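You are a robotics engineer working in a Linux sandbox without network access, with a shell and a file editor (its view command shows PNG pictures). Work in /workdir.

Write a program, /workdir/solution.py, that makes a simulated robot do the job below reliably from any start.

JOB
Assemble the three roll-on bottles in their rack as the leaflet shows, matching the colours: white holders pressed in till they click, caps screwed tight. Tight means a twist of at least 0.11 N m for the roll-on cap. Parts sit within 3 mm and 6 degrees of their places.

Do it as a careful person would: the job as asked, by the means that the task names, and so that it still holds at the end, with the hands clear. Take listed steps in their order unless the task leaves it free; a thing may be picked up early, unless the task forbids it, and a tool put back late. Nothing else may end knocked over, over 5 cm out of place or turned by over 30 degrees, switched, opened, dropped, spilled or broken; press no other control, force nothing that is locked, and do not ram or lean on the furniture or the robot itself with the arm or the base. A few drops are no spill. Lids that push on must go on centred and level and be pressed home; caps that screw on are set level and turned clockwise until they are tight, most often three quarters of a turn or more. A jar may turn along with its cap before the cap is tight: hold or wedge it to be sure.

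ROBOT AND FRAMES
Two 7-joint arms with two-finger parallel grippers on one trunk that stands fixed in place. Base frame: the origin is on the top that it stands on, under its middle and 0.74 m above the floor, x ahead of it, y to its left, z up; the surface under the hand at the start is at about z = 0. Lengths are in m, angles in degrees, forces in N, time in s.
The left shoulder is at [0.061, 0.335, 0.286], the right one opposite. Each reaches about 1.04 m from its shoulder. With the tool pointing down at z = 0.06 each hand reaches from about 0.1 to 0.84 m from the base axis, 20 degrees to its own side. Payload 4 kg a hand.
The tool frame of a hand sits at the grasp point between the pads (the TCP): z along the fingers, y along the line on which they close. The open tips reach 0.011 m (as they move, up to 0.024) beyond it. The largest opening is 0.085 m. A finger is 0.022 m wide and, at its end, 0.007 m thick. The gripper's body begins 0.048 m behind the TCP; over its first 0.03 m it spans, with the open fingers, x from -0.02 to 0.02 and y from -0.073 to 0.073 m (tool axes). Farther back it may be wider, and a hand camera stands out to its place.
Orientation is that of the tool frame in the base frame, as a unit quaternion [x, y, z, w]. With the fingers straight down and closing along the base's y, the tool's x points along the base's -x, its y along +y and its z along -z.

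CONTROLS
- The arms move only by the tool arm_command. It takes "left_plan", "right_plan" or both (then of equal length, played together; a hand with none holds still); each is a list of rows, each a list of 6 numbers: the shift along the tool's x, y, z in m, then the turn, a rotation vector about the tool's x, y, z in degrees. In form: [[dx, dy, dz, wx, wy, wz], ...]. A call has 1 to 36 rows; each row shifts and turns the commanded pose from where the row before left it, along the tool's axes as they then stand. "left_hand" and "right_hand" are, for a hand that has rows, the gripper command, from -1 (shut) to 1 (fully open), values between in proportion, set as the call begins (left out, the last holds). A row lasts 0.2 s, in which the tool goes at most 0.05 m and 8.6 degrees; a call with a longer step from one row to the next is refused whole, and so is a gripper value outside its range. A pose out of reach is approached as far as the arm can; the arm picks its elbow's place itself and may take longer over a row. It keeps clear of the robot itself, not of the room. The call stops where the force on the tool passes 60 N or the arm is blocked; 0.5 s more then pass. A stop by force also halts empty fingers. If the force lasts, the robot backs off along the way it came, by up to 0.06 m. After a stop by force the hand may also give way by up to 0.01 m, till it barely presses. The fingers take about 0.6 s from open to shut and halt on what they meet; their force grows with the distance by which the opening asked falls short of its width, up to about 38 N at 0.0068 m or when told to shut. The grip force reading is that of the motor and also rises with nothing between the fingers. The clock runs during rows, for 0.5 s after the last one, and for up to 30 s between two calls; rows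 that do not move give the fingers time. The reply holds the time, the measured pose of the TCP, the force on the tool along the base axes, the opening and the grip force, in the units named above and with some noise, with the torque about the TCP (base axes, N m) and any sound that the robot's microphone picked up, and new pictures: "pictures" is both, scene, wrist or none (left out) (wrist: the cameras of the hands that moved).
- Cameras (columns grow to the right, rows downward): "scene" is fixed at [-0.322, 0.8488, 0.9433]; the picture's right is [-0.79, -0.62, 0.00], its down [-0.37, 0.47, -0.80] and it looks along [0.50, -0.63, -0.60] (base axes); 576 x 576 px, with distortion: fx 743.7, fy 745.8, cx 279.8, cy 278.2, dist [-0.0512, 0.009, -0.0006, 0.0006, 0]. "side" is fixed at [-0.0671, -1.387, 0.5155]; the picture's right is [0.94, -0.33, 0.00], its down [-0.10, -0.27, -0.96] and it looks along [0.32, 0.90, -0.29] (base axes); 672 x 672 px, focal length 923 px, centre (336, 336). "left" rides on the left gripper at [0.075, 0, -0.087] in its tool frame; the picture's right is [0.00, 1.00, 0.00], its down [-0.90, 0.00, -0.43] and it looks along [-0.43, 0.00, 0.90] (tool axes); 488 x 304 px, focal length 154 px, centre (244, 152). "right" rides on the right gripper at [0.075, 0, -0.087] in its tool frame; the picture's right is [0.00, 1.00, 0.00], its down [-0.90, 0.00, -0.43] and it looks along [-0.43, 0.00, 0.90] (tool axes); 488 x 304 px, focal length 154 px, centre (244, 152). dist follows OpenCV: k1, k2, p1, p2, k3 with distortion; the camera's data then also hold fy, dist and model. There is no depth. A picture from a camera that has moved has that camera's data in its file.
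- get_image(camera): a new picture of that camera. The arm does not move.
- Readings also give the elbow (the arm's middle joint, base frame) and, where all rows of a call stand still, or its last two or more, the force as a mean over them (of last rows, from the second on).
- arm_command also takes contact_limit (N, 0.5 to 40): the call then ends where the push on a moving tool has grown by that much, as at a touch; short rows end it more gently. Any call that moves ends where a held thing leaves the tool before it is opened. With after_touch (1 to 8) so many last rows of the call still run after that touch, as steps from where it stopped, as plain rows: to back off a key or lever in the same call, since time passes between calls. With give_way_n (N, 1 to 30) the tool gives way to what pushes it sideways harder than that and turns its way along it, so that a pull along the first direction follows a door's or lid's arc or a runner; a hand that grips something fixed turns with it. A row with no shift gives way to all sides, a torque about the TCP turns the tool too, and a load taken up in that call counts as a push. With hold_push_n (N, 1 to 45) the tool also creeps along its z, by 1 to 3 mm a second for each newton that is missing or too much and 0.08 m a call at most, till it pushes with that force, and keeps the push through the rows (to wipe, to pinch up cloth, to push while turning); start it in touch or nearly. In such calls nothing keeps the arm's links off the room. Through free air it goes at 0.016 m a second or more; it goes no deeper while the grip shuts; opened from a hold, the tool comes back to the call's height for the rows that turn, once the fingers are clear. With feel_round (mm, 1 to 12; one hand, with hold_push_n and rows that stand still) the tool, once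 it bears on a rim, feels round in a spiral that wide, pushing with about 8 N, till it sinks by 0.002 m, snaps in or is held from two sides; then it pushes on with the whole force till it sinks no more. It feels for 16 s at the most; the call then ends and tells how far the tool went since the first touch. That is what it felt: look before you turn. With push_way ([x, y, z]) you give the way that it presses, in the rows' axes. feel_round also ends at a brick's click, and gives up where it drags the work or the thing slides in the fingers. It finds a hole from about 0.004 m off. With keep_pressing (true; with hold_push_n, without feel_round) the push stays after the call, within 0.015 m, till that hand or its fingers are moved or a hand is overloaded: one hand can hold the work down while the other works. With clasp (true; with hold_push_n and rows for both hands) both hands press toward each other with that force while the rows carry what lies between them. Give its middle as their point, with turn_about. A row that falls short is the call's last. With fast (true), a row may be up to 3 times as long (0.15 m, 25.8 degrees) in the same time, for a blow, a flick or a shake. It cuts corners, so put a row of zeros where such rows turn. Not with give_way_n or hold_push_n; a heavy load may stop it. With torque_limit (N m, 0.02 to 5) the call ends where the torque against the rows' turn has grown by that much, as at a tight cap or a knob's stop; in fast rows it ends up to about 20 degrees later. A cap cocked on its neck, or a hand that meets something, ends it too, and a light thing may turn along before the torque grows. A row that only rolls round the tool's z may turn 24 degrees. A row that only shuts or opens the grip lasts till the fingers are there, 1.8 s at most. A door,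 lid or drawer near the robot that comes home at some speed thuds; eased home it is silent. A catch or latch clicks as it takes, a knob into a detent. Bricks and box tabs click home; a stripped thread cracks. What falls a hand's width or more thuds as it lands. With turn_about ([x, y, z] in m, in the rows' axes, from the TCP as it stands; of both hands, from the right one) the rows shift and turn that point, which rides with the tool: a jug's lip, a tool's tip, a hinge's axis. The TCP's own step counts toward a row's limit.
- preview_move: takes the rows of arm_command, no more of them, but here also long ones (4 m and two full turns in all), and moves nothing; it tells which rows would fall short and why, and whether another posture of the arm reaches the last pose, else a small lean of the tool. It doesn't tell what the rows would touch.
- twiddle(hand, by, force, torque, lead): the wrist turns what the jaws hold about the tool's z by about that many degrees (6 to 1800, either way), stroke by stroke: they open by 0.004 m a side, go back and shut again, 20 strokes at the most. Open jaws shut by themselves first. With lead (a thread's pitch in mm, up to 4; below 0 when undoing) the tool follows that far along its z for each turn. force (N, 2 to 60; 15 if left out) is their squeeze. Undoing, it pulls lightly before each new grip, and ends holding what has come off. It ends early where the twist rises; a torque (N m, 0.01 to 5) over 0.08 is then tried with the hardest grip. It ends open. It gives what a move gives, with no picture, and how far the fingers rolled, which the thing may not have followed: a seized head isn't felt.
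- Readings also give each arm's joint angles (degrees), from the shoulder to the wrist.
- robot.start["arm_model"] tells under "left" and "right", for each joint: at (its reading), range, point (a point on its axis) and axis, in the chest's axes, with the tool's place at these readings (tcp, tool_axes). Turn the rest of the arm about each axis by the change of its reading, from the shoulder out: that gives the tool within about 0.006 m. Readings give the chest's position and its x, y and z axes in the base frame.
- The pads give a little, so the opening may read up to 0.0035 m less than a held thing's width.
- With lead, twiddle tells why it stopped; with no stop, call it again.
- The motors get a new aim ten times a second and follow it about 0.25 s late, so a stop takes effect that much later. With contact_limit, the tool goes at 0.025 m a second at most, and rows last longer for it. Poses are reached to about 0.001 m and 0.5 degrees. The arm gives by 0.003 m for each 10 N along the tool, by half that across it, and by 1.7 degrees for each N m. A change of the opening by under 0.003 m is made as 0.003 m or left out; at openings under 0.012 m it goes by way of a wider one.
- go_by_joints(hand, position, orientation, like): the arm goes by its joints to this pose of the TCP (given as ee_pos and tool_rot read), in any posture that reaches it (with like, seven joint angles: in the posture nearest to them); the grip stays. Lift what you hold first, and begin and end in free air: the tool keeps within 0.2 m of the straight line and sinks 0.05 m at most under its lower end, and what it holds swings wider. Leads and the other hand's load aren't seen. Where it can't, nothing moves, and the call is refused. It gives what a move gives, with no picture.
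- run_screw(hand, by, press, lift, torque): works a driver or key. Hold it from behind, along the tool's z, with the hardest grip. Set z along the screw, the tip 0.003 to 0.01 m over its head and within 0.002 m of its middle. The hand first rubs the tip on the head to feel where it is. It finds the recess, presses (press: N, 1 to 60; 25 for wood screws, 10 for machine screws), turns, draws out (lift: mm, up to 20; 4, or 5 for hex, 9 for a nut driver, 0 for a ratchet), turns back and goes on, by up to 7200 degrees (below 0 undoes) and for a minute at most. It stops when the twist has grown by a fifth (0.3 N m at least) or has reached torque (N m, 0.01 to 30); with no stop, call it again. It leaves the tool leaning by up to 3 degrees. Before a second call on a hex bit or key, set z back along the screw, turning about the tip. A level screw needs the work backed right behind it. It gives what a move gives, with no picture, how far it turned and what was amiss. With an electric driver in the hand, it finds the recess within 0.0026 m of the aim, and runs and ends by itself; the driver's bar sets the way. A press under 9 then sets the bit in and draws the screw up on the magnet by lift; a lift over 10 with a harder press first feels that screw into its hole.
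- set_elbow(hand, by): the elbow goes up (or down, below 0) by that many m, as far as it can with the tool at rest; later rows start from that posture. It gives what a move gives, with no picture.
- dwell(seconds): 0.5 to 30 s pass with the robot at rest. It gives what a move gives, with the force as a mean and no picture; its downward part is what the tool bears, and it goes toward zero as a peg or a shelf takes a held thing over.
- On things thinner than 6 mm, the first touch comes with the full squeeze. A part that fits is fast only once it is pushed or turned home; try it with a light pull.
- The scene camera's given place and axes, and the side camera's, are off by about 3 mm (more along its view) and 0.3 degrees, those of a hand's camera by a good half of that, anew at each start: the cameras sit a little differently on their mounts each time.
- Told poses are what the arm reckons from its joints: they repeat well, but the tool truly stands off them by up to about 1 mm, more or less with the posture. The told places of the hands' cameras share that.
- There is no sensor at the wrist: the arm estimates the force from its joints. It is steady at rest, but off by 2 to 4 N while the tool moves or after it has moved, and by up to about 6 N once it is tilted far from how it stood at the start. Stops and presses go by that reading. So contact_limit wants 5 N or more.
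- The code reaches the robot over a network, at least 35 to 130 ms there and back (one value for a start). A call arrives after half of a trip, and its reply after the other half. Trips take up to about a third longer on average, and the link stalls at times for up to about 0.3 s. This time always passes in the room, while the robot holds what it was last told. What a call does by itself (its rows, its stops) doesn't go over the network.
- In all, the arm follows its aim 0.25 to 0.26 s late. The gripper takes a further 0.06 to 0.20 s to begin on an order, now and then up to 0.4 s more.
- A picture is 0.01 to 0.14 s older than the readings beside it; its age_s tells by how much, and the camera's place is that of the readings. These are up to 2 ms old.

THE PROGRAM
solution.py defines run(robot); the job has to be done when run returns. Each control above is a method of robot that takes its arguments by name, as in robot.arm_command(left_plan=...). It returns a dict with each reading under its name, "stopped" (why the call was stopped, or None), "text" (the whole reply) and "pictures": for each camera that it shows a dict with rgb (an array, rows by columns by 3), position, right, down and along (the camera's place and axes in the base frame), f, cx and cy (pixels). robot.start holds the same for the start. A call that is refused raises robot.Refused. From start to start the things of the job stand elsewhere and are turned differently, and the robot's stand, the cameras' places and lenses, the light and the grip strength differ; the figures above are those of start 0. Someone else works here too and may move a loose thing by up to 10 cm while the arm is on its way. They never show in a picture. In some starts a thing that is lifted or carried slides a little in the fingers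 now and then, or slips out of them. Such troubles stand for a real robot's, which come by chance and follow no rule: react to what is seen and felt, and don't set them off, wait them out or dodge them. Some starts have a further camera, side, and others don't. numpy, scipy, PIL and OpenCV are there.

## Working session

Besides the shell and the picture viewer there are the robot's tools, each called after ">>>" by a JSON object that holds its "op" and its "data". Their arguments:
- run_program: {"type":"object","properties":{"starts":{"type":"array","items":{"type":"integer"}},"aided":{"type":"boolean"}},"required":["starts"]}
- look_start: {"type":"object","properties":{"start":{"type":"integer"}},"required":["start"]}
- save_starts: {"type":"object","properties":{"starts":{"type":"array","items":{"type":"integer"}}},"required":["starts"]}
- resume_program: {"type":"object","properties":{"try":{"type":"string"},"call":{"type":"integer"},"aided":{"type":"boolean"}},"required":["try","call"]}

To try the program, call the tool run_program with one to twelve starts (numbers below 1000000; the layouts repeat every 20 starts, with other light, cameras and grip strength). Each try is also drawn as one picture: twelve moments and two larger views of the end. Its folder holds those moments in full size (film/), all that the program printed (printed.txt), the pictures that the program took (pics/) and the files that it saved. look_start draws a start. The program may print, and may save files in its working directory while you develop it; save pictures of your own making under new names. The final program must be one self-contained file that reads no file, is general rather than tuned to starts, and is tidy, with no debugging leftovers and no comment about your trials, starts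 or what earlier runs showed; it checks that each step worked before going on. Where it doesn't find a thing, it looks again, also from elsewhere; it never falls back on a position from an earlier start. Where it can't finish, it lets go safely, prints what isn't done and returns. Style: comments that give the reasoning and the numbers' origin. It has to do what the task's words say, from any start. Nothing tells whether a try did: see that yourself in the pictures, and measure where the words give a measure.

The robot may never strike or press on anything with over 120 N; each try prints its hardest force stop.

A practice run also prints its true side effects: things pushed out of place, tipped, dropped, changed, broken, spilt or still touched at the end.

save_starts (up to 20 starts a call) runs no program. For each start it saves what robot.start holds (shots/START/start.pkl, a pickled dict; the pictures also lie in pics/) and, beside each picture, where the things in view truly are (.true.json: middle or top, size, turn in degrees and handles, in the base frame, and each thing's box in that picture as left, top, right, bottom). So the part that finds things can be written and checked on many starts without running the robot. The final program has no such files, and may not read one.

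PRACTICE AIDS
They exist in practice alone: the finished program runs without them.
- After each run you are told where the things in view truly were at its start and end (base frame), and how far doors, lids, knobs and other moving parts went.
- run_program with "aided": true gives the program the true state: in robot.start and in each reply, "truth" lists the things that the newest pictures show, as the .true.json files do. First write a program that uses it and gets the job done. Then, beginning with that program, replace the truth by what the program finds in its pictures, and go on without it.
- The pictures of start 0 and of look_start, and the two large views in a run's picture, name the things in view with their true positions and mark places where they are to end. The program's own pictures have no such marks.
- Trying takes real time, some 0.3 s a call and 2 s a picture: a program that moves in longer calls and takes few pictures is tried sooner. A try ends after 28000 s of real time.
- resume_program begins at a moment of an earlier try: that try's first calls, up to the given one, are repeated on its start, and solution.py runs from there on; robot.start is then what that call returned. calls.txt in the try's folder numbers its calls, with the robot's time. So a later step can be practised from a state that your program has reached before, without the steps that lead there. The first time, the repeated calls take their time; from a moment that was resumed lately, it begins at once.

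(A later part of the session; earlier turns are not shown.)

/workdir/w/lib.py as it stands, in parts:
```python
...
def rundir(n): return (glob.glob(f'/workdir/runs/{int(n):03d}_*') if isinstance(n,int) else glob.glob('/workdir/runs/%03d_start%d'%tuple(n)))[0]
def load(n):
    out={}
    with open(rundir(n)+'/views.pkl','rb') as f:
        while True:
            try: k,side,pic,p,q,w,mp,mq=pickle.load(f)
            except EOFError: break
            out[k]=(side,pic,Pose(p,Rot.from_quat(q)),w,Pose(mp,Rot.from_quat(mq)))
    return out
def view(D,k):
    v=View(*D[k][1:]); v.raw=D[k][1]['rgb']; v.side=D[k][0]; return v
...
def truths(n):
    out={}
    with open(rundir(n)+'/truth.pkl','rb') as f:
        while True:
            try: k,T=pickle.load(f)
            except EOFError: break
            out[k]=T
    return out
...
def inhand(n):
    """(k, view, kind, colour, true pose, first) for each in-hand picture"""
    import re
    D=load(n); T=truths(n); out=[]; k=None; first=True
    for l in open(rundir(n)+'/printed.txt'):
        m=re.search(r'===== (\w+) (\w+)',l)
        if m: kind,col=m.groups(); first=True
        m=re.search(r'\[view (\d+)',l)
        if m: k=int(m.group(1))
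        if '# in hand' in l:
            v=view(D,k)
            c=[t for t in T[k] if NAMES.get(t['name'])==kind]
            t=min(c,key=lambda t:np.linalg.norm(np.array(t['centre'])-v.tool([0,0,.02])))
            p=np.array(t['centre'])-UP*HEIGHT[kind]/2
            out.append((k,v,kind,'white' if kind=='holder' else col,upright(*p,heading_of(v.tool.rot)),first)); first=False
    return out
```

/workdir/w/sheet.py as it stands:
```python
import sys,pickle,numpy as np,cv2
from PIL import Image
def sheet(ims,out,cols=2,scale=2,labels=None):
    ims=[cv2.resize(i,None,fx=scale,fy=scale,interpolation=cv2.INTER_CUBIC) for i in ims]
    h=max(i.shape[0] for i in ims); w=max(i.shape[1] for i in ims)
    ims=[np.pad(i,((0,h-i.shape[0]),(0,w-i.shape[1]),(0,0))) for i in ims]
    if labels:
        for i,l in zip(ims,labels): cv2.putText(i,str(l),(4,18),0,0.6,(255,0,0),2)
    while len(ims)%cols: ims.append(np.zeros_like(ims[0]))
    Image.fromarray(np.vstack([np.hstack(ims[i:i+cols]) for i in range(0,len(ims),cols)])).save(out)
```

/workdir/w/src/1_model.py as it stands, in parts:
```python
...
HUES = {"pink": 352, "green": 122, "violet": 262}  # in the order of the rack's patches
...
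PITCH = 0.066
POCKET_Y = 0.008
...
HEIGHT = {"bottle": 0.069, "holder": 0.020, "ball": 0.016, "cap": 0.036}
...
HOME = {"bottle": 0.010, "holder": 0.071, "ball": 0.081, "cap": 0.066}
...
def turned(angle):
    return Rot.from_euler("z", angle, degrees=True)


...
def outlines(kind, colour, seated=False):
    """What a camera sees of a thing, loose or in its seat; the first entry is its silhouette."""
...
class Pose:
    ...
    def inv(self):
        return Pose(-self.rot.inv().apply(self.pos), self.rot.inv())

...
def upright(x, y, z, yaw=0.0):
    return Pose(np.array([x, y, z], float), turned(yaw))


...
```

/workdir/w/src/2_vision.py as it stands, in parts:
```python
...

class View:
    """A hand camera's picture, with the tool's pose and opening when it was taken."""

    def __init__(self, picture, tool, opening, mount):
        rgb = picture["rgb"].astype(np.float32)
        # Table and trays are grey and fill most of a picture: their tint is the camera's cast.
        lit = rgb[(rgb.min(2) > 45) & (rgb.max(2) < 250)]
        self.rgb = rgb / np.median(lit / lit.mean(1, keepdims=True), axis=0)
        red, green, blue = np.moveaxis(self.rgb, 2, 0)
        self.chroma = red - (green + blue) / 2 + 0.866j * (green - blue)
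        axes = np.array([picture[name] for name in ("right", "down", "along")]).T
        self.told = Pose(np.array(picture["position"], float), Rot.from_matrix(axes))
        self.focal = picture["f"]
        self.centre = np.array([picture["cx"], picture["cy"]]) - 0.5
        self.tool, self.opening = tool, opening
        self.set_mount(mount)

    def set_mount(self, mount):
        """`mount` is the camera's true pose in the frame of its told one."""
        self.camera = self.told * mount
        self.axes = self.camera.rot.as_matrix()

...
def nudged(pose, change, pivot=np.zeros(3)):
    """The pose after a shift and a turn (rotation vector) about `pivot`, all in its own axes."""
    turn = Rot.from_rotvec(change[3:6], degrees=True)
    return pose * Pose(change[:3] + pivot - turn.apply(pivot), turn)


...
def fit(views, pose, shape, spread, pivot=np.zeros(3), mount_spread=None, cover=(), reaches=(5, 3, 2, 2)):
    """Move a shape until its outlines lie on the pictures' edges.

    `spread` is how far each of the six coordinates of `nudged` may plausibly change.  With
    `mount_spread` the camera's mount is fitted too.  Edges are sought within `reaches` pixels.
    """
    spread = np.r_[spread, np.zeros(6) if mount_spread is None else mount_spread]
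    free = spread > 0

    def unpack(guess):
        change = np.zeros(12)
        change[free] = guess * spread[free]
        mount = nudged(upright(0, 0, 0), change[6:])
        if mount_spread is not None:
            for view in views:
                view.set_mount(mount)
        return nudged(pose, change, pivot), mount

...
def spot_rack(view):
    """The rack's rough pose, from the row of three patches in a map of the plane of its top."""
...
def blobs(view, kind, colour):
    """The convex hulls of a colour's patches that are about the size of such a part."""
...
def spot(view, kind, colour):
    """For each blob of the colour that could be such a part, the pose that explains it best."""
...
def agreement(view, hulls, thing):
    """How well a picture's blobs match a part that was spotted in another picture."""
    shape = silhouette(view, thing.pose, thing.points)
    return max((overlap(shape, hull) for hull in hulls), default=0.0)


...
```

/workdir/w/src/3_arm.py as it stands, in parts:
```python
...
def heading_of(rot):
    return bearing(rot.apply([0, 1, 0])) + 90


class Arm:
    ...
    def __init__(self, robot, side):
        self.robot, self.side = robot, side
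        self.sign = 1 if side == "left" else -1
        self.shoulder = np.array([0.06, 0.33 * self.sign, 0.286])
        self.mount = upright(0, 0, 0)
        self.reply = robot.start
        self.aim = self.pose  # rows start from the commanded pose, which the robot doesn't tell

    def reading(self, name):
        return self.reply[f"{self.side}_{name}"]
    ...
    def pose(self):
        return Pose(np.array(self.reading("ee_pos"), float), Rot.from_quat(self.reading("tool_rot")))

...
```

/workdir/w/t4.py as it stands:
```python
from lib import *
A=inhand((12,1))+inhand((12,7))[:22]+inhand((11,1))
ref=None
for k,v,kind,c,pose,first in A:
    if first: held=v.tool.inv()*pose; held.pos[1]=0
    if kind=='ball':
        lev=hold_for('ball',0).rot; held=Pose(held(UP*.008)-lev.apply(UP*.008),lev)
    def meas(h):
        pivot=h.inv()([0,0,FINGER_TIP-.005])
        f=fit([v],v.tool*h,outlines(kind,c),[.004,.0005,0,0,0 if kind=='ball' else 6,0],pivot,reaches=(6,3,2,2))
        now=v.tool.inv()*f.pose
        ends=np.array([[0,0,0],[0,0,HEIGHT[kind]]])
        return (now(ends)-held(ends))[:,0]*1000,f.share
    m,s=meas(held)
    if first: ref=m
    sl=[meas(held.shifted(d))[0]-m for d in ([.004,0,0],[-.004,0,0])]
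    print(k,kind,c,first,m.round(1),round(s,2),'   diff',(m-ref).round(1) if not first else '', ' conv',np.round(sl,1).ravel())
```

```bash
cd /workdir/w; cat > t5.py <<'E'
from lib import *
for r in ((12,1),(12,7)):
  D=load(r)
  for side in ('left','right'):
    M=[]
    for k in D:
        if D[k][0]==side:
            v=view(D,k); c=v.tool.inv()*v.told
            M.append([k,*(c.pos*1000),*(c.rot*Rot.from_matrix(np.array([[0,1,0],[-.9,0,-.43],[-.43,0,.9]]).T).inv()).as_rotvec(degrees=True),D[k][1].get('age_s',0)])
    M=np.array(M); print(r,side,M[:,1:].mean(0).round(2),M[:,1:].std(0).round(2))
    if r==(12,1) and side=='left': print(M[5:18].round(2))
print(D[1][1].keys())
E
python3 t5.py
```

```text
(12, 1) left [ 74.96  -0.44 -87.     0.01   0.09   0.06   0.04] [0.5  0.47 0.15 0.05 0.05 0.04 0.01]
[[ 11.    74.72  -0.65 -87.25   0.06   0.14   0.02   0.05]
 [ 12.    74.92  -0.8  -86.85   0.05   0.04   0.03   0.04]
 [ 13.    75.71  -0.19 -87.09   0.02   0.09   0.08   0.04]
 [ 14.    76.    -0.05 -86.68   0.     0.03   0.08   0.02]
 [ 15.    74.59  -0.76 -86.95  -0.01   0.09   0.03   0.03]
 [ 16.    74.64  -0.48 -86.98  -0.     0.04   0.11   0.04]
 [ 17.    75.62   0.02 -86.87  -0.02   0.07   0.09   0.05]
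 [ 18.    75.75  -0.26 -86.79  -0.01   0.05   0.04   0.05]
 [ 19.    74.68  -0.82 -87.15   0.08   0.09   0.09   0.02]
 [ 20.    74.43  -1.09 -87.01  -0.06   0.12   0.01   0.04]
 [ 21.    75.57  -0.29 -86.79  -0.02   0.06  -0.01   0.05]
 [ 22.    75.67  -0.36 -86.89  -0.05   0.04   0.08   0.03]
 [ 23.    74.24   0.43 -86.79   0.03   0.1    0.04   0.04]]
(12, 1) right [ 74.98   0.6  -87.43   0.02   0.09   0.06   0.03] [0.38 0.36 0.19 0.05 0.06 0.04 0.01]
(12, 7) left [ 74.64   0.25 -86.87  -0.03   0.09  -0.03   0.04] [0.68 0.62 0.18 0.08 0.06 0.05 0.01]
(12, 7) right [ 75.72   0.22 -87.44  -0.06   0.1   -0.03   0.04] [0.37 0.57 0.2  0.07 0.08 0.05 0.01]
dict_keys(['position', 'right', 'down', 'along', 'f', 'cx', 'cy', 'age_s', 'rgb'])
```

```bash
cd /workdir/w; cat > t5.py <<'E'
from lib import *
for r,side in (((12,1),'left'),((12,7),'left'),((12,7),'right')):
  D=load(r); print(r,side)
  n=0
  for k in D:
    if D[k][0]==side and n<17:
        n+=1
        v=view(D,k); d=v.told.pos-v.tool([.075,0,-.087])
        print(k,v.tool.pos.round(3),round(heading_of(v.tool.rot)),(d*1000).round(1))
E
python3 t5.py; ls /workdir/runs/012_start1/pics | head -3; cat /workdir/start0/pics/000_left.json | head -c 700
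```

```text
(12, 1) left
6 [0.229 0.04  0.28 ] 0 [-0.1  0.7  0.1]
7 [ 0.143 -0.04   0.122] 162 [-0.2  0.9  0.2]
8 [ 0.142 -0.039  0.121] 242 [-0.   0.5  0.3]
9 [ 0.142 -0.039  0.12 ] -37 [0.  0.6 0.2]
10 [ 0.141 -0.039  0.12 ] 42 [-0.3  0.7 -0. ]
11 [0.35 0.41 0.27] 0 [-0.3  0.7  0.3]
12 [0.35  0.309 0.27 ] 0 [-0.1  0.8 -0.1]
13 [0.423 0.406 0.123] 80 [-0.1  0.7  0.1]
14 [0.422 0.407 0.064] 84 [ 0.1  1.  -0.3]
15 [ 0.11  -0.097  0.104] -21 [-0.1  0.9 -0. ]
16 [ 0.11  -0.097  0.129] -21 [-0.2  0.6 -0. ]
17 [0.415 0.334 0.123] 90 [ 0.   0.6 -0.1]
18 [0.415 0.335 0.064] 84 [-0.2  0.8 -0.2]
19 [ 0.132 -0.035  0.104] -21 [0.  0.9 0.1]
20 [ 0.133 -0.035  0.129] -21 [-0.1  1.2  0. ]
21 [0.431 0.479 0.124] 80 [-0.2  0.6 -0.2]
22 [0.43  0.478 0.065] 84 [-0.3  0.7 -0.1]
(12, 7) left
6 [0.23 0.04 0.28] 0 [-0.7 -0.7 -0.1]
7 [0.212 0.194 0.139] 199 [-1.  -0.8  0.1]
8 [0.212 0.196 0.139] -82 [-0.7 -0.9  0.1]
9 [0.212 0.195 0.139] -2 [-0.5 -0.9  0.1]
10 [0.212 0.196 0.139] 78 [-0.8 -1.   0.1]
11 [0.35 0.41 0.27] 0 [-0.8 -1.1  0.1]
12 [0.35  0.309 0.27 ] 0 [-0.3 -0.2  0.1]
13 [0.414 0.458 0.123] 90 [-0.7 -0.7  0. ]
14 [0.414 0.456 0.064] 93 [-0.5 -0.7 -0.1]
15 [0.273 0.223 0.104] 31 [-0.5 -0.5 -0.1]
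16 [0.143 0.187 0.19 ] 31 [-0.4 -0.5 -0.2]
17 [0.274 0.223 0.104] 31 [-0.7 -0.7  0.2]
18 [0.275 0.224 0.129] 31 [-0.6 -0.8 -0.5]
19 [0.418 0.389 0.122] 90 [-0.8 -0.9 -0.1]
20 [0.417 0.389 0.062] 92 [-0.8 -0.9  0. ]
21 [0.222 0.192 0.102] 31 [-0.3 -0.9 -0.1]
22 [0.222 0.192 0.127] 31 [-0.5 -0.5 -0.4]
(12, 7) right
1 [0.23  0.041 0.282] 0 [0.5 0.4 0.5]
2 [0.216 0.195 0.12 ] -47 [0.8 0.2 0.8]
3 [0.215 0.195 0.12 ] 33 [0.5 0.8 0.1]
4 [0.215 0.195 0.12 ] 114 [0.8 0.8 0. ]
5 [0.215 0.195 0.121] 193 [0.6 0.5 0.3]
46 [ 0.349 -0.41   0.27 ] 0 [1.  0.2 0.5]
47 [ 0.35 -0.31  0.27] 0 [0.8 0.1 0.3]
48 [ 0.248 -0.311  0.072] 10 [0.9 0.8 0.2]
49 [ 0.246 -0.309  0.035] 10 [0.8 0.4 0.7]
50 [0.275 0.218 0.136] 121 [0.7 0.6 0.2]
51 [0.276 0.22  0.142] 121 [0.7 0.6 0.3]
52 [ 0.244 -0.17   0.071] 40 [0.8 0.9 0.5]
53 [ 0.242 -0.167  0.034] 40 [1.  0.5 0.6]
54 [0.22  0.185 0.136] 121 [0.7 0.7 0.5]
55 [0.22  0.185 0.141] 121 [0.8 0.3 0.2]
56 [ 0.244 -0.239  0.071] 30 [0.9 0.6 0.2]
57 [ 0.245 -0.238  0.036] 30 [1.  0.4 0.7]
000_left.json
000_left.png
000_right.json
{"position": [0.4611, 0.0924, 0.3834], "right": [0.0015, 1.0, 0.0001], "down": [0.9024, -0.0013, 0.431], "along": [0.431, -0.0005, -0.9024], "f": 154.0, "cx": 244.0, "cy": 152.0, "age_s": 0.042}
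```

```bash
cd /workdir/w
python3 - <<'E'
p='src/2_vision.py'; s=open(p).read()
s=s.replace('''        axes = np.array([picture[name] for name in ("right", "down", "along")]).T
        self.told = Pose(np.array(picture["position"], float), Rot.from_matrix(axes))
''','''        # The told places of camera and tool disagree by up to 1 mm, whichever way the hand is
        # turned.  It is the tool that is steered, so the camera's place is reckoned from it.
        self.frame = Pose(tool.pos, told_pose(picture).rot)
''')
s=s.replace('''        """`mount` is the camera's true pose in the frame of its told one."""
        self.camera = self.told * mount
''','''        """`mount` is the camera's true pose, seen from the TCP along the camera's told axes."""
        self.mount, self.camera = mount, self.frame * mount
''')
s=s.replace('''class View:''','''def told_pose(picture):
    axes = np.array([picture[name] for name in ("right", "down", "along")]).T
    return Pose(np.array(picture["position"], float), Rot.from_matrix(axes))


class View:''')
s=s.replace("mount = nudged(upright(0, 0, 0), change[6:])","mount = nudged(first_mount, change[6:])")
s=s.replace("    free = spread > 0\n","    free, first_mount = spread > 0, views[0].mount\n")
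open(p,'w').write(s)
p='src/3_arm.py'; s=open(p).read()
s=s.replace('''        self.mount = upright(0, 0, 0)
        self.reply = robot.start
''','''        self.reply = robot.start
        camera = told_pose(robot.start["pictures"][side])
        self.mount = Pose(self.pose.pos, camera.rot).inv() * camera
''')
open(p,'w').write(s)
p='lib.py'; s=open(p).read()
s=s.replace('''    return out
def view(''','''    for side in ('left','right'):
        ks=[k for k in out if out[k][0]==side]
        if ks and np.linalg.norm(out[ks[0]][4].pos)<.02:
            cam=told_pose(out[ks[0]][1]); m=Pose(out[ks[0]][2].pos,cam.rot).inv()*cam
            vs=[View(*out[k][1:4],m) for k in ks[:5]]
            r=spot_rack(vs[0]); r=fit(vs[:1],r,outlines('rack',None),[.005,.005,0,0,0,4]).pose
            f=fit(vs,r,outlines('rack',None),[.005,.005,0,0,0,4],mount_spread=[.002]*3+[.25]*3)
            print('recal',side,f.pose.pos,round(f.pose.yaw,2),f.share,f.mount.pos)
            for k in ks: out[k]=out[k][:4]+(f.mount,)
    return out
def view(''',1)
open(p,'w').write(s)
E
python3 - <<'E'
import pickle
d=pickle.load(open('/workdir/shots/3/start.pkl','rb')); print(d['pictures'].keys())
E
python3 t4.py | cut -c1-70
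```

```text
dict_keys(['scene', 'right', 'left', 'side'])
recal left [ 0.1406 -0.0389  0.    ] 69.15 1.0 [-0.0007 -0.0293 -0.108
recal right [ 0.1399 -0.0383  0.    ] 68.96 1.0 [ 0.002  -0.0295 -0.11
recal left [0.2118 0.196  0.    ] -149.04 1.0 [ 0.     -0.031  -0.1112
recal right [0.2115 0.1963 0.    ] -148.97 1.0 [-0.0009 -0.0288 -0.112
recal left [ 0.1407 -0.0389  0.    ] 69.29 1.0 [-0.0005 -0.0293 -0.108
recal right [ 0.14   -0.0383  0.    ] 69.07 1.0 [ 0.0022 -0.0295 -0.11
14 bottle pink True [-0.3  0.8] 0.71    diff   conv [-0. -0.  0.  0.]
15 bottle pink False [-0.3 -0.2] 0.68    diff [-0. -1.]  conv [ 0.  -0
18 bottle green True [0.2 1.5] 0.72    diff   conv [-0.  -0.   0.   0.
19 bottle green False [-0.1  0.1] 0.7    diff [-0.3 -1.4]  conv [ 0. -
22 bottle violet True [0.1 1.3] 0.73    diff   conv [ 0.  -0.1 -0.   0
23 bottle violet False [-0.2  1.5] 0.64    diff [-0.3  0.2]  conv [-0.
26 holder white True [-0.9  0.2] 0.75    diff   conv [-0.1 -0.1  0.1  
27 holder white False [-0.7  0.4] 0.73    diff [0.2 0.2]  conv [-0.1 -
30 holder white True [-1.9 -0.3] 0.79    diff   conv [-0.6 -0.5  0.6  
31 holder white False [-1.3 -0.1] 0.77    diff [0.5 0.1]  conv [-0.2 -
34 holder white True [-0.9  0.5] 0.73    diff   conv [-0.1 -0.2  0.1  
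35 holder white False [-0.6  0.3] 0.72    diff [ 0.3 -0.3]  conv [-0. 
40 ball pink True [0.6 0.6] 1.0    diff   conv [ 0.  0. -0. -0.]
41 ball pink False [0.4 0.4] 1.0    diff [-0.2 -0.2]  conv [ 0.1  0.1 
44 ball green True [-0.3 -0.3] 0.98    diff   conv [ 0.  0. -0. -0.]
45 ball green False [-0.6 -0.6] 0.92    diff [-0.3 -0.3]  conv [ 0.  0
48 ball violet True [0.6 0.6] 1.0    diff   conv [ 0.  0. -0. -0.]
49 ball violet False [0.3 0.3] 0.93    diff [-0.3 -0.3]  conv [ 0.  0.
52 cap pink True [ 1.7 -2.7] 0.53    diff   conv [ 1.9  0.3 -0.4 -0.6]
53 cap pink False [ 0.2 -1.9] 0.64    diff [-1.4  0.8]  conv [ 0.2  0.
56 cap green True [-0.5 -0.4] 0.83    diff   conv [-0.   0.   0.1 -0.1
57 cap green False [-1.  -0.5] 0.77    diff [-0.4 -0.2]  conv [-0.1 -0
60 cap violet True [-1.5 -1.6] 0.7    diff   conv [ 0.  0. -0.  0.]
61 cap violet False [-1.7 -1.4] 0.87    diff [-0.2  0.2]  conv [-0.   
14 bottle pink True [-0.2 -0.1] 0.77    diff   conv [-0.  -0.6  0.1  0
15 bottle pink False [0.2 0.3] 0.67    diff [0.4 0.3]  conv [-0.1 -0.4
17 bottle pink False [0.1 0.4] 0.69    diff [0.3 0.5]  conv [-0.1 -0.4
20 bottle green True [-0.1  0.8] 0.77    diff   conv [-0.3 -1.6  0.3  
21 bottle green False [-0.7  1.2] 0.68    diff [-0.6  0.4]  conv [-0.1
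25 bottle violet True [-0.3  0.8] 0.82    diff   conv [-0.1 -0.6  0.2 
26 bottle violet False [-1.4  0.8] 0.78    diff [-1.1 -0.1]  conv [-0.
28 bottle violet False [-1.3  0.8] 0.77    diff [-1.1 -0.1]  conv [-0.
31 holder white True [-1.8 -0.5] 0.71    diff   conv [-0.6 -0.5  0.5  
32 holder white False [-0.5 -0.2] 0.59    diff [1.3 0.3]  conv [-0.2 -
35 holder white True [-2.  -0.8] 0.63    diff   conv [-0.4 -0.4  0.4  
36 holder white False [-1.3 -0.9] 0.57    diff [ 0.7 -0.1]  conv [-0.3
38 holder white False [-1.  -0.9] 0.66    diff [ 1.  -0.1]  conv [-0.1
41 holder white True [-1.1 -0.2] 0.77    diff   conv [-0.4 -0.4  0.4  
42 holder white False [-0.4 -0.1] 0.67    diff [0.7 0.1]  conv [-0.2 -
44 holder white False [-0.5 -0.2] 0.67    diff [0.6 0. ]  conv [-0.2 -
49 ball pink True [0.4 0.4] 0.88    diff   conv [ 0.5  0.5 -0.  -0. ]
50 ball pink False [0.5 0.5] 0.92    diff [0. 0.]  conv [ 0.  0. -0. -
53 ball green True [0.5 0.5] 0.98    diff   conv [ 0.  0. -0. -0.]
54 ball green False [0.1 0.1] 0.9    diff [-0.4 -0.4]  conv [ 0.  0. -
57 ball violet True [0.1 0.1] 0.8    diff   conv [ 0.  0. -0. -0.]
58 ball violet False [0.1 0.1] 0.8    diff [-0. -0.]  conv [ 0.  0. -0
14 bottle pink True [-0.2  0.6] 0.74    diff   conv [-0.   0.1  0.   0
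15 bottle pink False [-0.3  1.3] 0.72    diff [-0.1  0.8]  conv [-0.  
18 bottle green True [0.3 1.7] 0.78    diff   conv [-0.  -0.1  0.   0.
19 bottle green False [0.2 0.2] 0.67    diff [-0.1 -1.5]  conv [ 0.  0
22 bottle violet True [-0.6  0.9] 0.76    diff   conv [-0.  -0.   0.  
23 bottle violet False [-1.3  0.7] 0.73    diff [-0.8 -0.2]  conv [-0.
26 holder white True [-0.5  0.8] 0.72    diff   conv [-0.8 -0.5  0.6  
27 holder white False [-0.3  0.9] 0.71    diff [0.2 0.1]  conv [-0.3 -
30 holder white True [-0.6  0.7] 0.73    diff   conv [-0.2 -0.2  0.2  
31 holder white False [-0.2  0.4] 0.75    diff [ 0.3 -0.3]  conv [-0. 
34 holder white True [-0.4  0.9] 0.77    diff   conv [-0.1 -0.1  0.1  
35 holder white False [0.3 0.9] 0.73    diff [ 0.6 -0. ]  conv [-0.  -
```

```bash
cd /workdir/w; cat > t6.py <<'E'
from lib import *
import re
d=pickle.load(open('/workdir/shots/3/start.pkl','rb'))
for s in ('left','right'):
    m=d['arm_model'][s]; print(s,[j['range'] for j in m['joints']] if isinstance(m,dict) and 'joints' in m else m.keys() if isinstance(m,dict) else m)
for r in ((12,1),(12,7)):
    Q={'l':[],'r':[]}
    for l in open(rundir(r)+'/printed.txt'):
        m=re.match(r'\s+[\d.]+ ([lr]) \[.*q\[(.*?)\]',l)
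        if m: Q[m.group(1)].append([int(x) for x in m.group(2).split()])
    for s in Q: print(r,s,np.min(Q[s],0),np.max(Q[s],0))
for r in ((12,1),(12,7)):
    D=load(r); T=truths(r); k=None
    for l in open(rundir(r)+'/printed.txt'):
        m=re.search(r'===== (\w+) (\w+)',l)
        if m: kind,col=m.groups()
        m=re.search(r'\[view (\d+)',l)
        if m: k=int(m.group(1))
        if '# inspect' in l and kind!='cap':
            v=view(D,k); t=[t for t in T[k] if t['name']=='capping rack'][0]
            rack=upright(*t['centre'][:2],0,t['yaw']); out=[]
            for kk in HEIGHT:
                pose=Pose(rack([PITCH*(list(HUES).index(col)-1),POCKET_Y,HOME[kk]]),rack.rot)
                f=fit([v],pose,outlines(kk,'white' if kk=='holder' else col,True),[.001,.001,0,0,0,1.5*(kk=='bottle')],reaches=(3,2,2))
                out.append(f'{kk} {f.share:.2f}')
            print(r,k,kind,col,out)
E
python3 t6.py
```

```text
left dict_keys(['at', 'range', 'point', 'axis', 'slides', 'tcp', 'tool_axes'])
right dict_keys(['at', 'range', 'point', 'axis', 'slides', 'tcp', 'tool_axes'])
(12, 1) l [-18 -29 -66  78 -45  12 -95] [105  43  90 141  48  86 146]
(12, 1) r [-100   -6 -124   88  -10   19 -138] [ 74  71  17 142  71 103 142]
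(12, 7) l [ -47  -14  -58   87  -40   18 -145] [ 47  37  63 142  29  86 114]
(12, 7) r [ -32   -6  -70   66  -28   17 -132] [ 91  67  40 141  61  86 137]
recal left [ 0.1406 -0.0389  0.    ] 69.15 1.0 [-0.0007 -0.0293 -0.1089]
recal right [ 0.1399 -0.0383  0.    ] 68.96 1.0 [ 0.002  -0.0295 -0.1118]
(12, 1) 16 bottle pink ['bottle 0.86', 'holder 0.19', 'ball 0.22', 'cap 0.13']
(12, 1) 20 bottle green ['bottle 0.81', 'holder 0.25', 'ball 0.17', 'cap 0.11']
(12, 1) 24 bottle violet ['bottle 0.74', 'holder 0.19', 'ball 0.31', 'cap 0.23']
(12, 1) 28 holder pink ['bottle 0.56', 'holder 0.95', 'ball 0.00', 'cap 0.15']
(12, 1) 32 holder green ['bottle 0.50', 'holder 0.96', 'ball 0.00', 'cap 0.16']
(12, 1) 36 holder violet ['bottle 0.41', 'holder 0.96', 'ball 0.00', 'cap 0.16']
(12, 1) 42 ball pink ['bottle 0.55', 'holder 0.81', 'ball 1.00', 'cap 0.16']
(12, 1) 46 ball green ['bottle 0.51', 'holder 0.98', 'ball 1.00', 'cap 0.17']
(12, 1) 50 ball violet ['bottle 0.43', 'holder 0.83', 'ball 0.74', 'cap 0.19']
recal left [0.2118 0.196  0.    ] -149.04 1.0 [ 0.     -0.031  -0.1112]
recal right [0.2115 0.1963 0.    ] -148.97 1.0 [-0.0009 -0.0288 -0.1129]
(12, 7) 18 bottle pink ['bottle 0.98', 'holder 0.14', 'ball 0.11', 'cap 0.24']
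(12, 7) 22 bottle green ['bottle 0.64', 'holder 0.18', 'ball 0.00', 'cap 0.15']
(12, 7) 29 bottle violet ['bottle 0.59', 'holder 0.29', 'ball 0.00', 'cap 0.22']
(12, 7) 33 holder pink ['bottle 0.46', 'holder 0.89', 'ball 0.00', 'cap 0.05']
(12, 7) 39 holder green ['bottle 0.25', 'holder 0.86', 'ball 0.00', 'cap 0.30']
(12, 7) 45 holder violet ['bottle 0.12', 'holder 0.82', 'ball 0.00', 'cap 0.05']
(12, 7) 51 ball pink ['bottle 0.53', 'holder 0.88', 'ball 0.84', 'cap 0.14']
(12, 7) 55 ball green ['bottle 0.51', 'holder 0.89', 'ball 1.00', 'cap 0.18']
(12, 7) 59 ball violet ['bottle 0.25', 'holder 0.69', 'ball 0.69', 'cap 0.10']
```

```bash
cd /workdir/w; python3 - <<'E'
import pickle
d=pickle.load(open('/workdir/shots/3/start.pkl','rb'))
for k,v in d['arm_model']['left'].items(): print(k,v)
print(d['arm_model']['right']['range'])
E
grep -h "allow" /workdir/runs/01*/printed.txt | head -3
```

```text
at [21.35, 11.46, -20.35, 86.88, 3.85, 82.35, 137.89]
range [[-175.0, 175.0], [-126.0, 126.0], [-175.0, 175.0], [2.0, 145.0], [-175.0, 175.0], [-117.0, 117.0], [-175.0, 175.0]]
point [[0.06, 0.33, -0.1283], [0.062, 0.335, 0.0], [0.1032, 0.3257, 0.2062], [0.138, 0.3057, 0.4128], [0.2876, 0.1631, 0.3856], [0.3657, 0.0929, 0.3716], [0.3654, 0.0924, 0.2041]]
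axis [[0.0, 0.0, -1.0], [0.3641, 0.9314, 0.0], [0.1851, -0.0724, 0.9801], [0.6588, 0.7491, -0.0691], [0.7382, -0.6614, -0.1327], [0.667, 0.745, -0.0026], [-0.0014, -0.0023, -1.0]]
slides [False, False, False, False, False, False, False]
tcp [0.3652, 0.0921, 0.0621]
tool_axes [[-1.0, -0.0047, 0.0014], [-0.0047, 1.0, -0.0023], [-0.0014, -0.0023, -1.0]]
[[-175.0, 175.0], [-126.0, 126.0], [-175.0, 175.0], [2.0, 145.0], [-175.0, 175.0], [-117.0, 117.0], [-175.0, 175.0]]
left joints allow a turn about the tool's z of: [300.0, -150.0]
```

```bash
cd /workdir/w; cat > t7.py <<'E'
from lib import *
for r,pairs in (((12,1),((11,12,13),(37,38,39))),((12,7),((11,12,13),(46,47,48)))):
    D=load(r); T=truths(r)
    for a,b,c in pairs:
        va,vb,vc=view(D,a),view(D,b),view(D,c)
        for kind in (('bottle','holder') if D[a][0]=='left' else ('ball','cap')):
            for col in (['white'] if kind=='holder' else HUES):
                hulls=blobs(vb,kind,col)
                for t in spot(va,kind,col):
                    if min(t.score,agreement(vb,hulls,t))>.5:
                        sp=[.005,.005,.008,0,0,10*(kind=='bottle')]
                        f=fit([va,vb],t.pose,outlines(kind,col),sp); g=fit([va,vb,vc],t.pose,outlines(kind,col),sp)
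                        print(r,kind,col,round(t.score,2),round(agreement(vb,hulls,t),2),f.pose.pos,round(f.share,2),g.pose.pos,round(g.share,2))
E
python3 t7.py
```

```text
recal left [ 0.1406 -0.0389  0.    ] 69.15 1.0 [-0.0007 -0.0293 -0.1089]
recal right [ 0.1399 -0.0383  0.    ] 68.96 1.0 [ 0.002  -0.0295 -0.1118]
(12, 1) bottle pink 0.85 0.88 [0.4229 0.4055 0.005 ] 0.98 [0.4227 0.4055 0.0051] 0.98
(12, 1) bottle green 0.89 0.88 [0.4153 0.3339 0.0037] 0.97 [0.4152 0.334  0.005 ] 0.97
(12, 1) bottle violet 0.89 0.88 [0.4303 0.4768 0.0062] 0.94 [0.4301 0.4773 0.0043] 0.95
(12, 1) holder white 0.91 0.8 [0.303  0.4182 0.0056] 0.84 [0.3032 0.4182 0.0052] 0.87
(12, 1) holder white 0.91 0.86 [0.3101 0.4908 0.0035] 0.83 [0.3112 0.4897 0.0054] 0.87
(12, 1) holder white 0.89 0.83 [0.2951 0.3463 0.0053] 0.9 [0.295  0.3464 0.005 ] 0.87
(12, 1) ball pink 0.86 0.85 [ 0.2446 -0.3745  0.0064] 1.0 [ 0.2443 -0.3743  0.0042] 1.0
(12, 1) ball green 0.91 0.86 [ 0.2356 -0.2296  0.003 ] 1.0 [ 0.2366 -0.2296  0.0045] 1.0
(12, 1) ball violet 0.83 0.79 [ 0.2393 -0.3021  0.0033] 1.0 [ 0.2396 -0.3014  0.0037] 1.0
(12, 1) cap pink 0.86 0.86 [ 0.3568 -0.2242  0.0063] 1.0 [ 0.3572 -0.2247  0.0069] 0.75
(12, 1) cap pink 0.83 0.51 [ 0.498  -0.414   0.0071] 0.32 [ 0.498  -0.414   0.0071] 0.32
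(12, 1) cap green 0.95 0.91 [ 0.3602 -0.2958  0.004 ] 1.0 [ 0.3612 -0.2961  0.0062] 0.92
(12, 1) cap violet 0.82 0.82 [ 0.3642 -0.3682  0.0057] 0.95 [ 0.3648 -0.3683  0.0073] 0.95
recal left [0.2118 0.196  0.    ] -149.04 1.0 [ 0.     -0.031  -0.1112]
recal right [0.2115 0.1963 0.    ] -148.97 1.0 [-0.0009 -0.0288 -0.1129]
(12, 7) bottle pink 0.89 0.85 [0.4148 0.4551 0.0057] 0.82 [0.4147 0.4549 0.0067] 0.87
(12, 7) bottle green 0.91 0.83 [0.4186 0.3827 0.0038] 0.94 [0.4186 0.3824 0.0055] 0.89
(12, 7) bottle violet 0.86 0.89 [0.4101 0.5266 0.0054] 0.88 [0.4102 0.5265 0.0049] 0.92
(12, 7) holder white 0.89 0.86 [0.2975 0.3755 0.006 ] 0.8 [0.2975 0.3754 0.0054] 0.78
(12, 7) holder white 0.89 0.84 [0.2939 0.4476 0.0068] 0.82 [0.2944 0.4477 0.0057] 0.88
(12, 7) holder white 0.87 0.78 [0.2896 0.5198 0.0065] 0.68 [0.2912 0.5195 0.0067] 0.78
(12, 7) ball pink 0.8 0.79 [ 0.2464 -0.3103  0.0059] 0.93 [ 0.2453 -0.3096  0.0049] 0.88
(12, 7) ball green 0.91 0.85 [ 0.2441 -0.1647  0.0031] 1.0 [ 0.2437 -0.1647  0.004 ] 1.0
(12, 7) ball violet 0.86 0.8 [ 0.2449 -0.2379  0.0042] 1.0 [ 0.2435 -0.2367  0.0032] 1.0
(12, 7) cap pink 0.83 0.85 [ 0.3655 -0.1662  0.0071] 1.0 [ 0.3655 -0.1662  0.0071] 1.0
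(12, 7) cap pink 0.83 0.51 [ 0.5123 -0.3903  0.0048] 0.33 [ 0.5123 -0.3903  0.0048] 0.33
(12, 7) cap green 0.93 0.94 [ 0.3646 -0.236   0.0025] 1.0 [ 0.3646 -0.236   0.0025] 1.0
(12, 7) cap violet 0.81 0.8 [ 0.3651 -0.3091  0.0045] 1.0 [ 0.3652 -0.3091  0.0046] 1.0
(12, 7) cap violet 0.64 0.59 [0.1292 0.2084 0.0018] 0.31 [0.1292 0.2084 0.0018] 0.31
```

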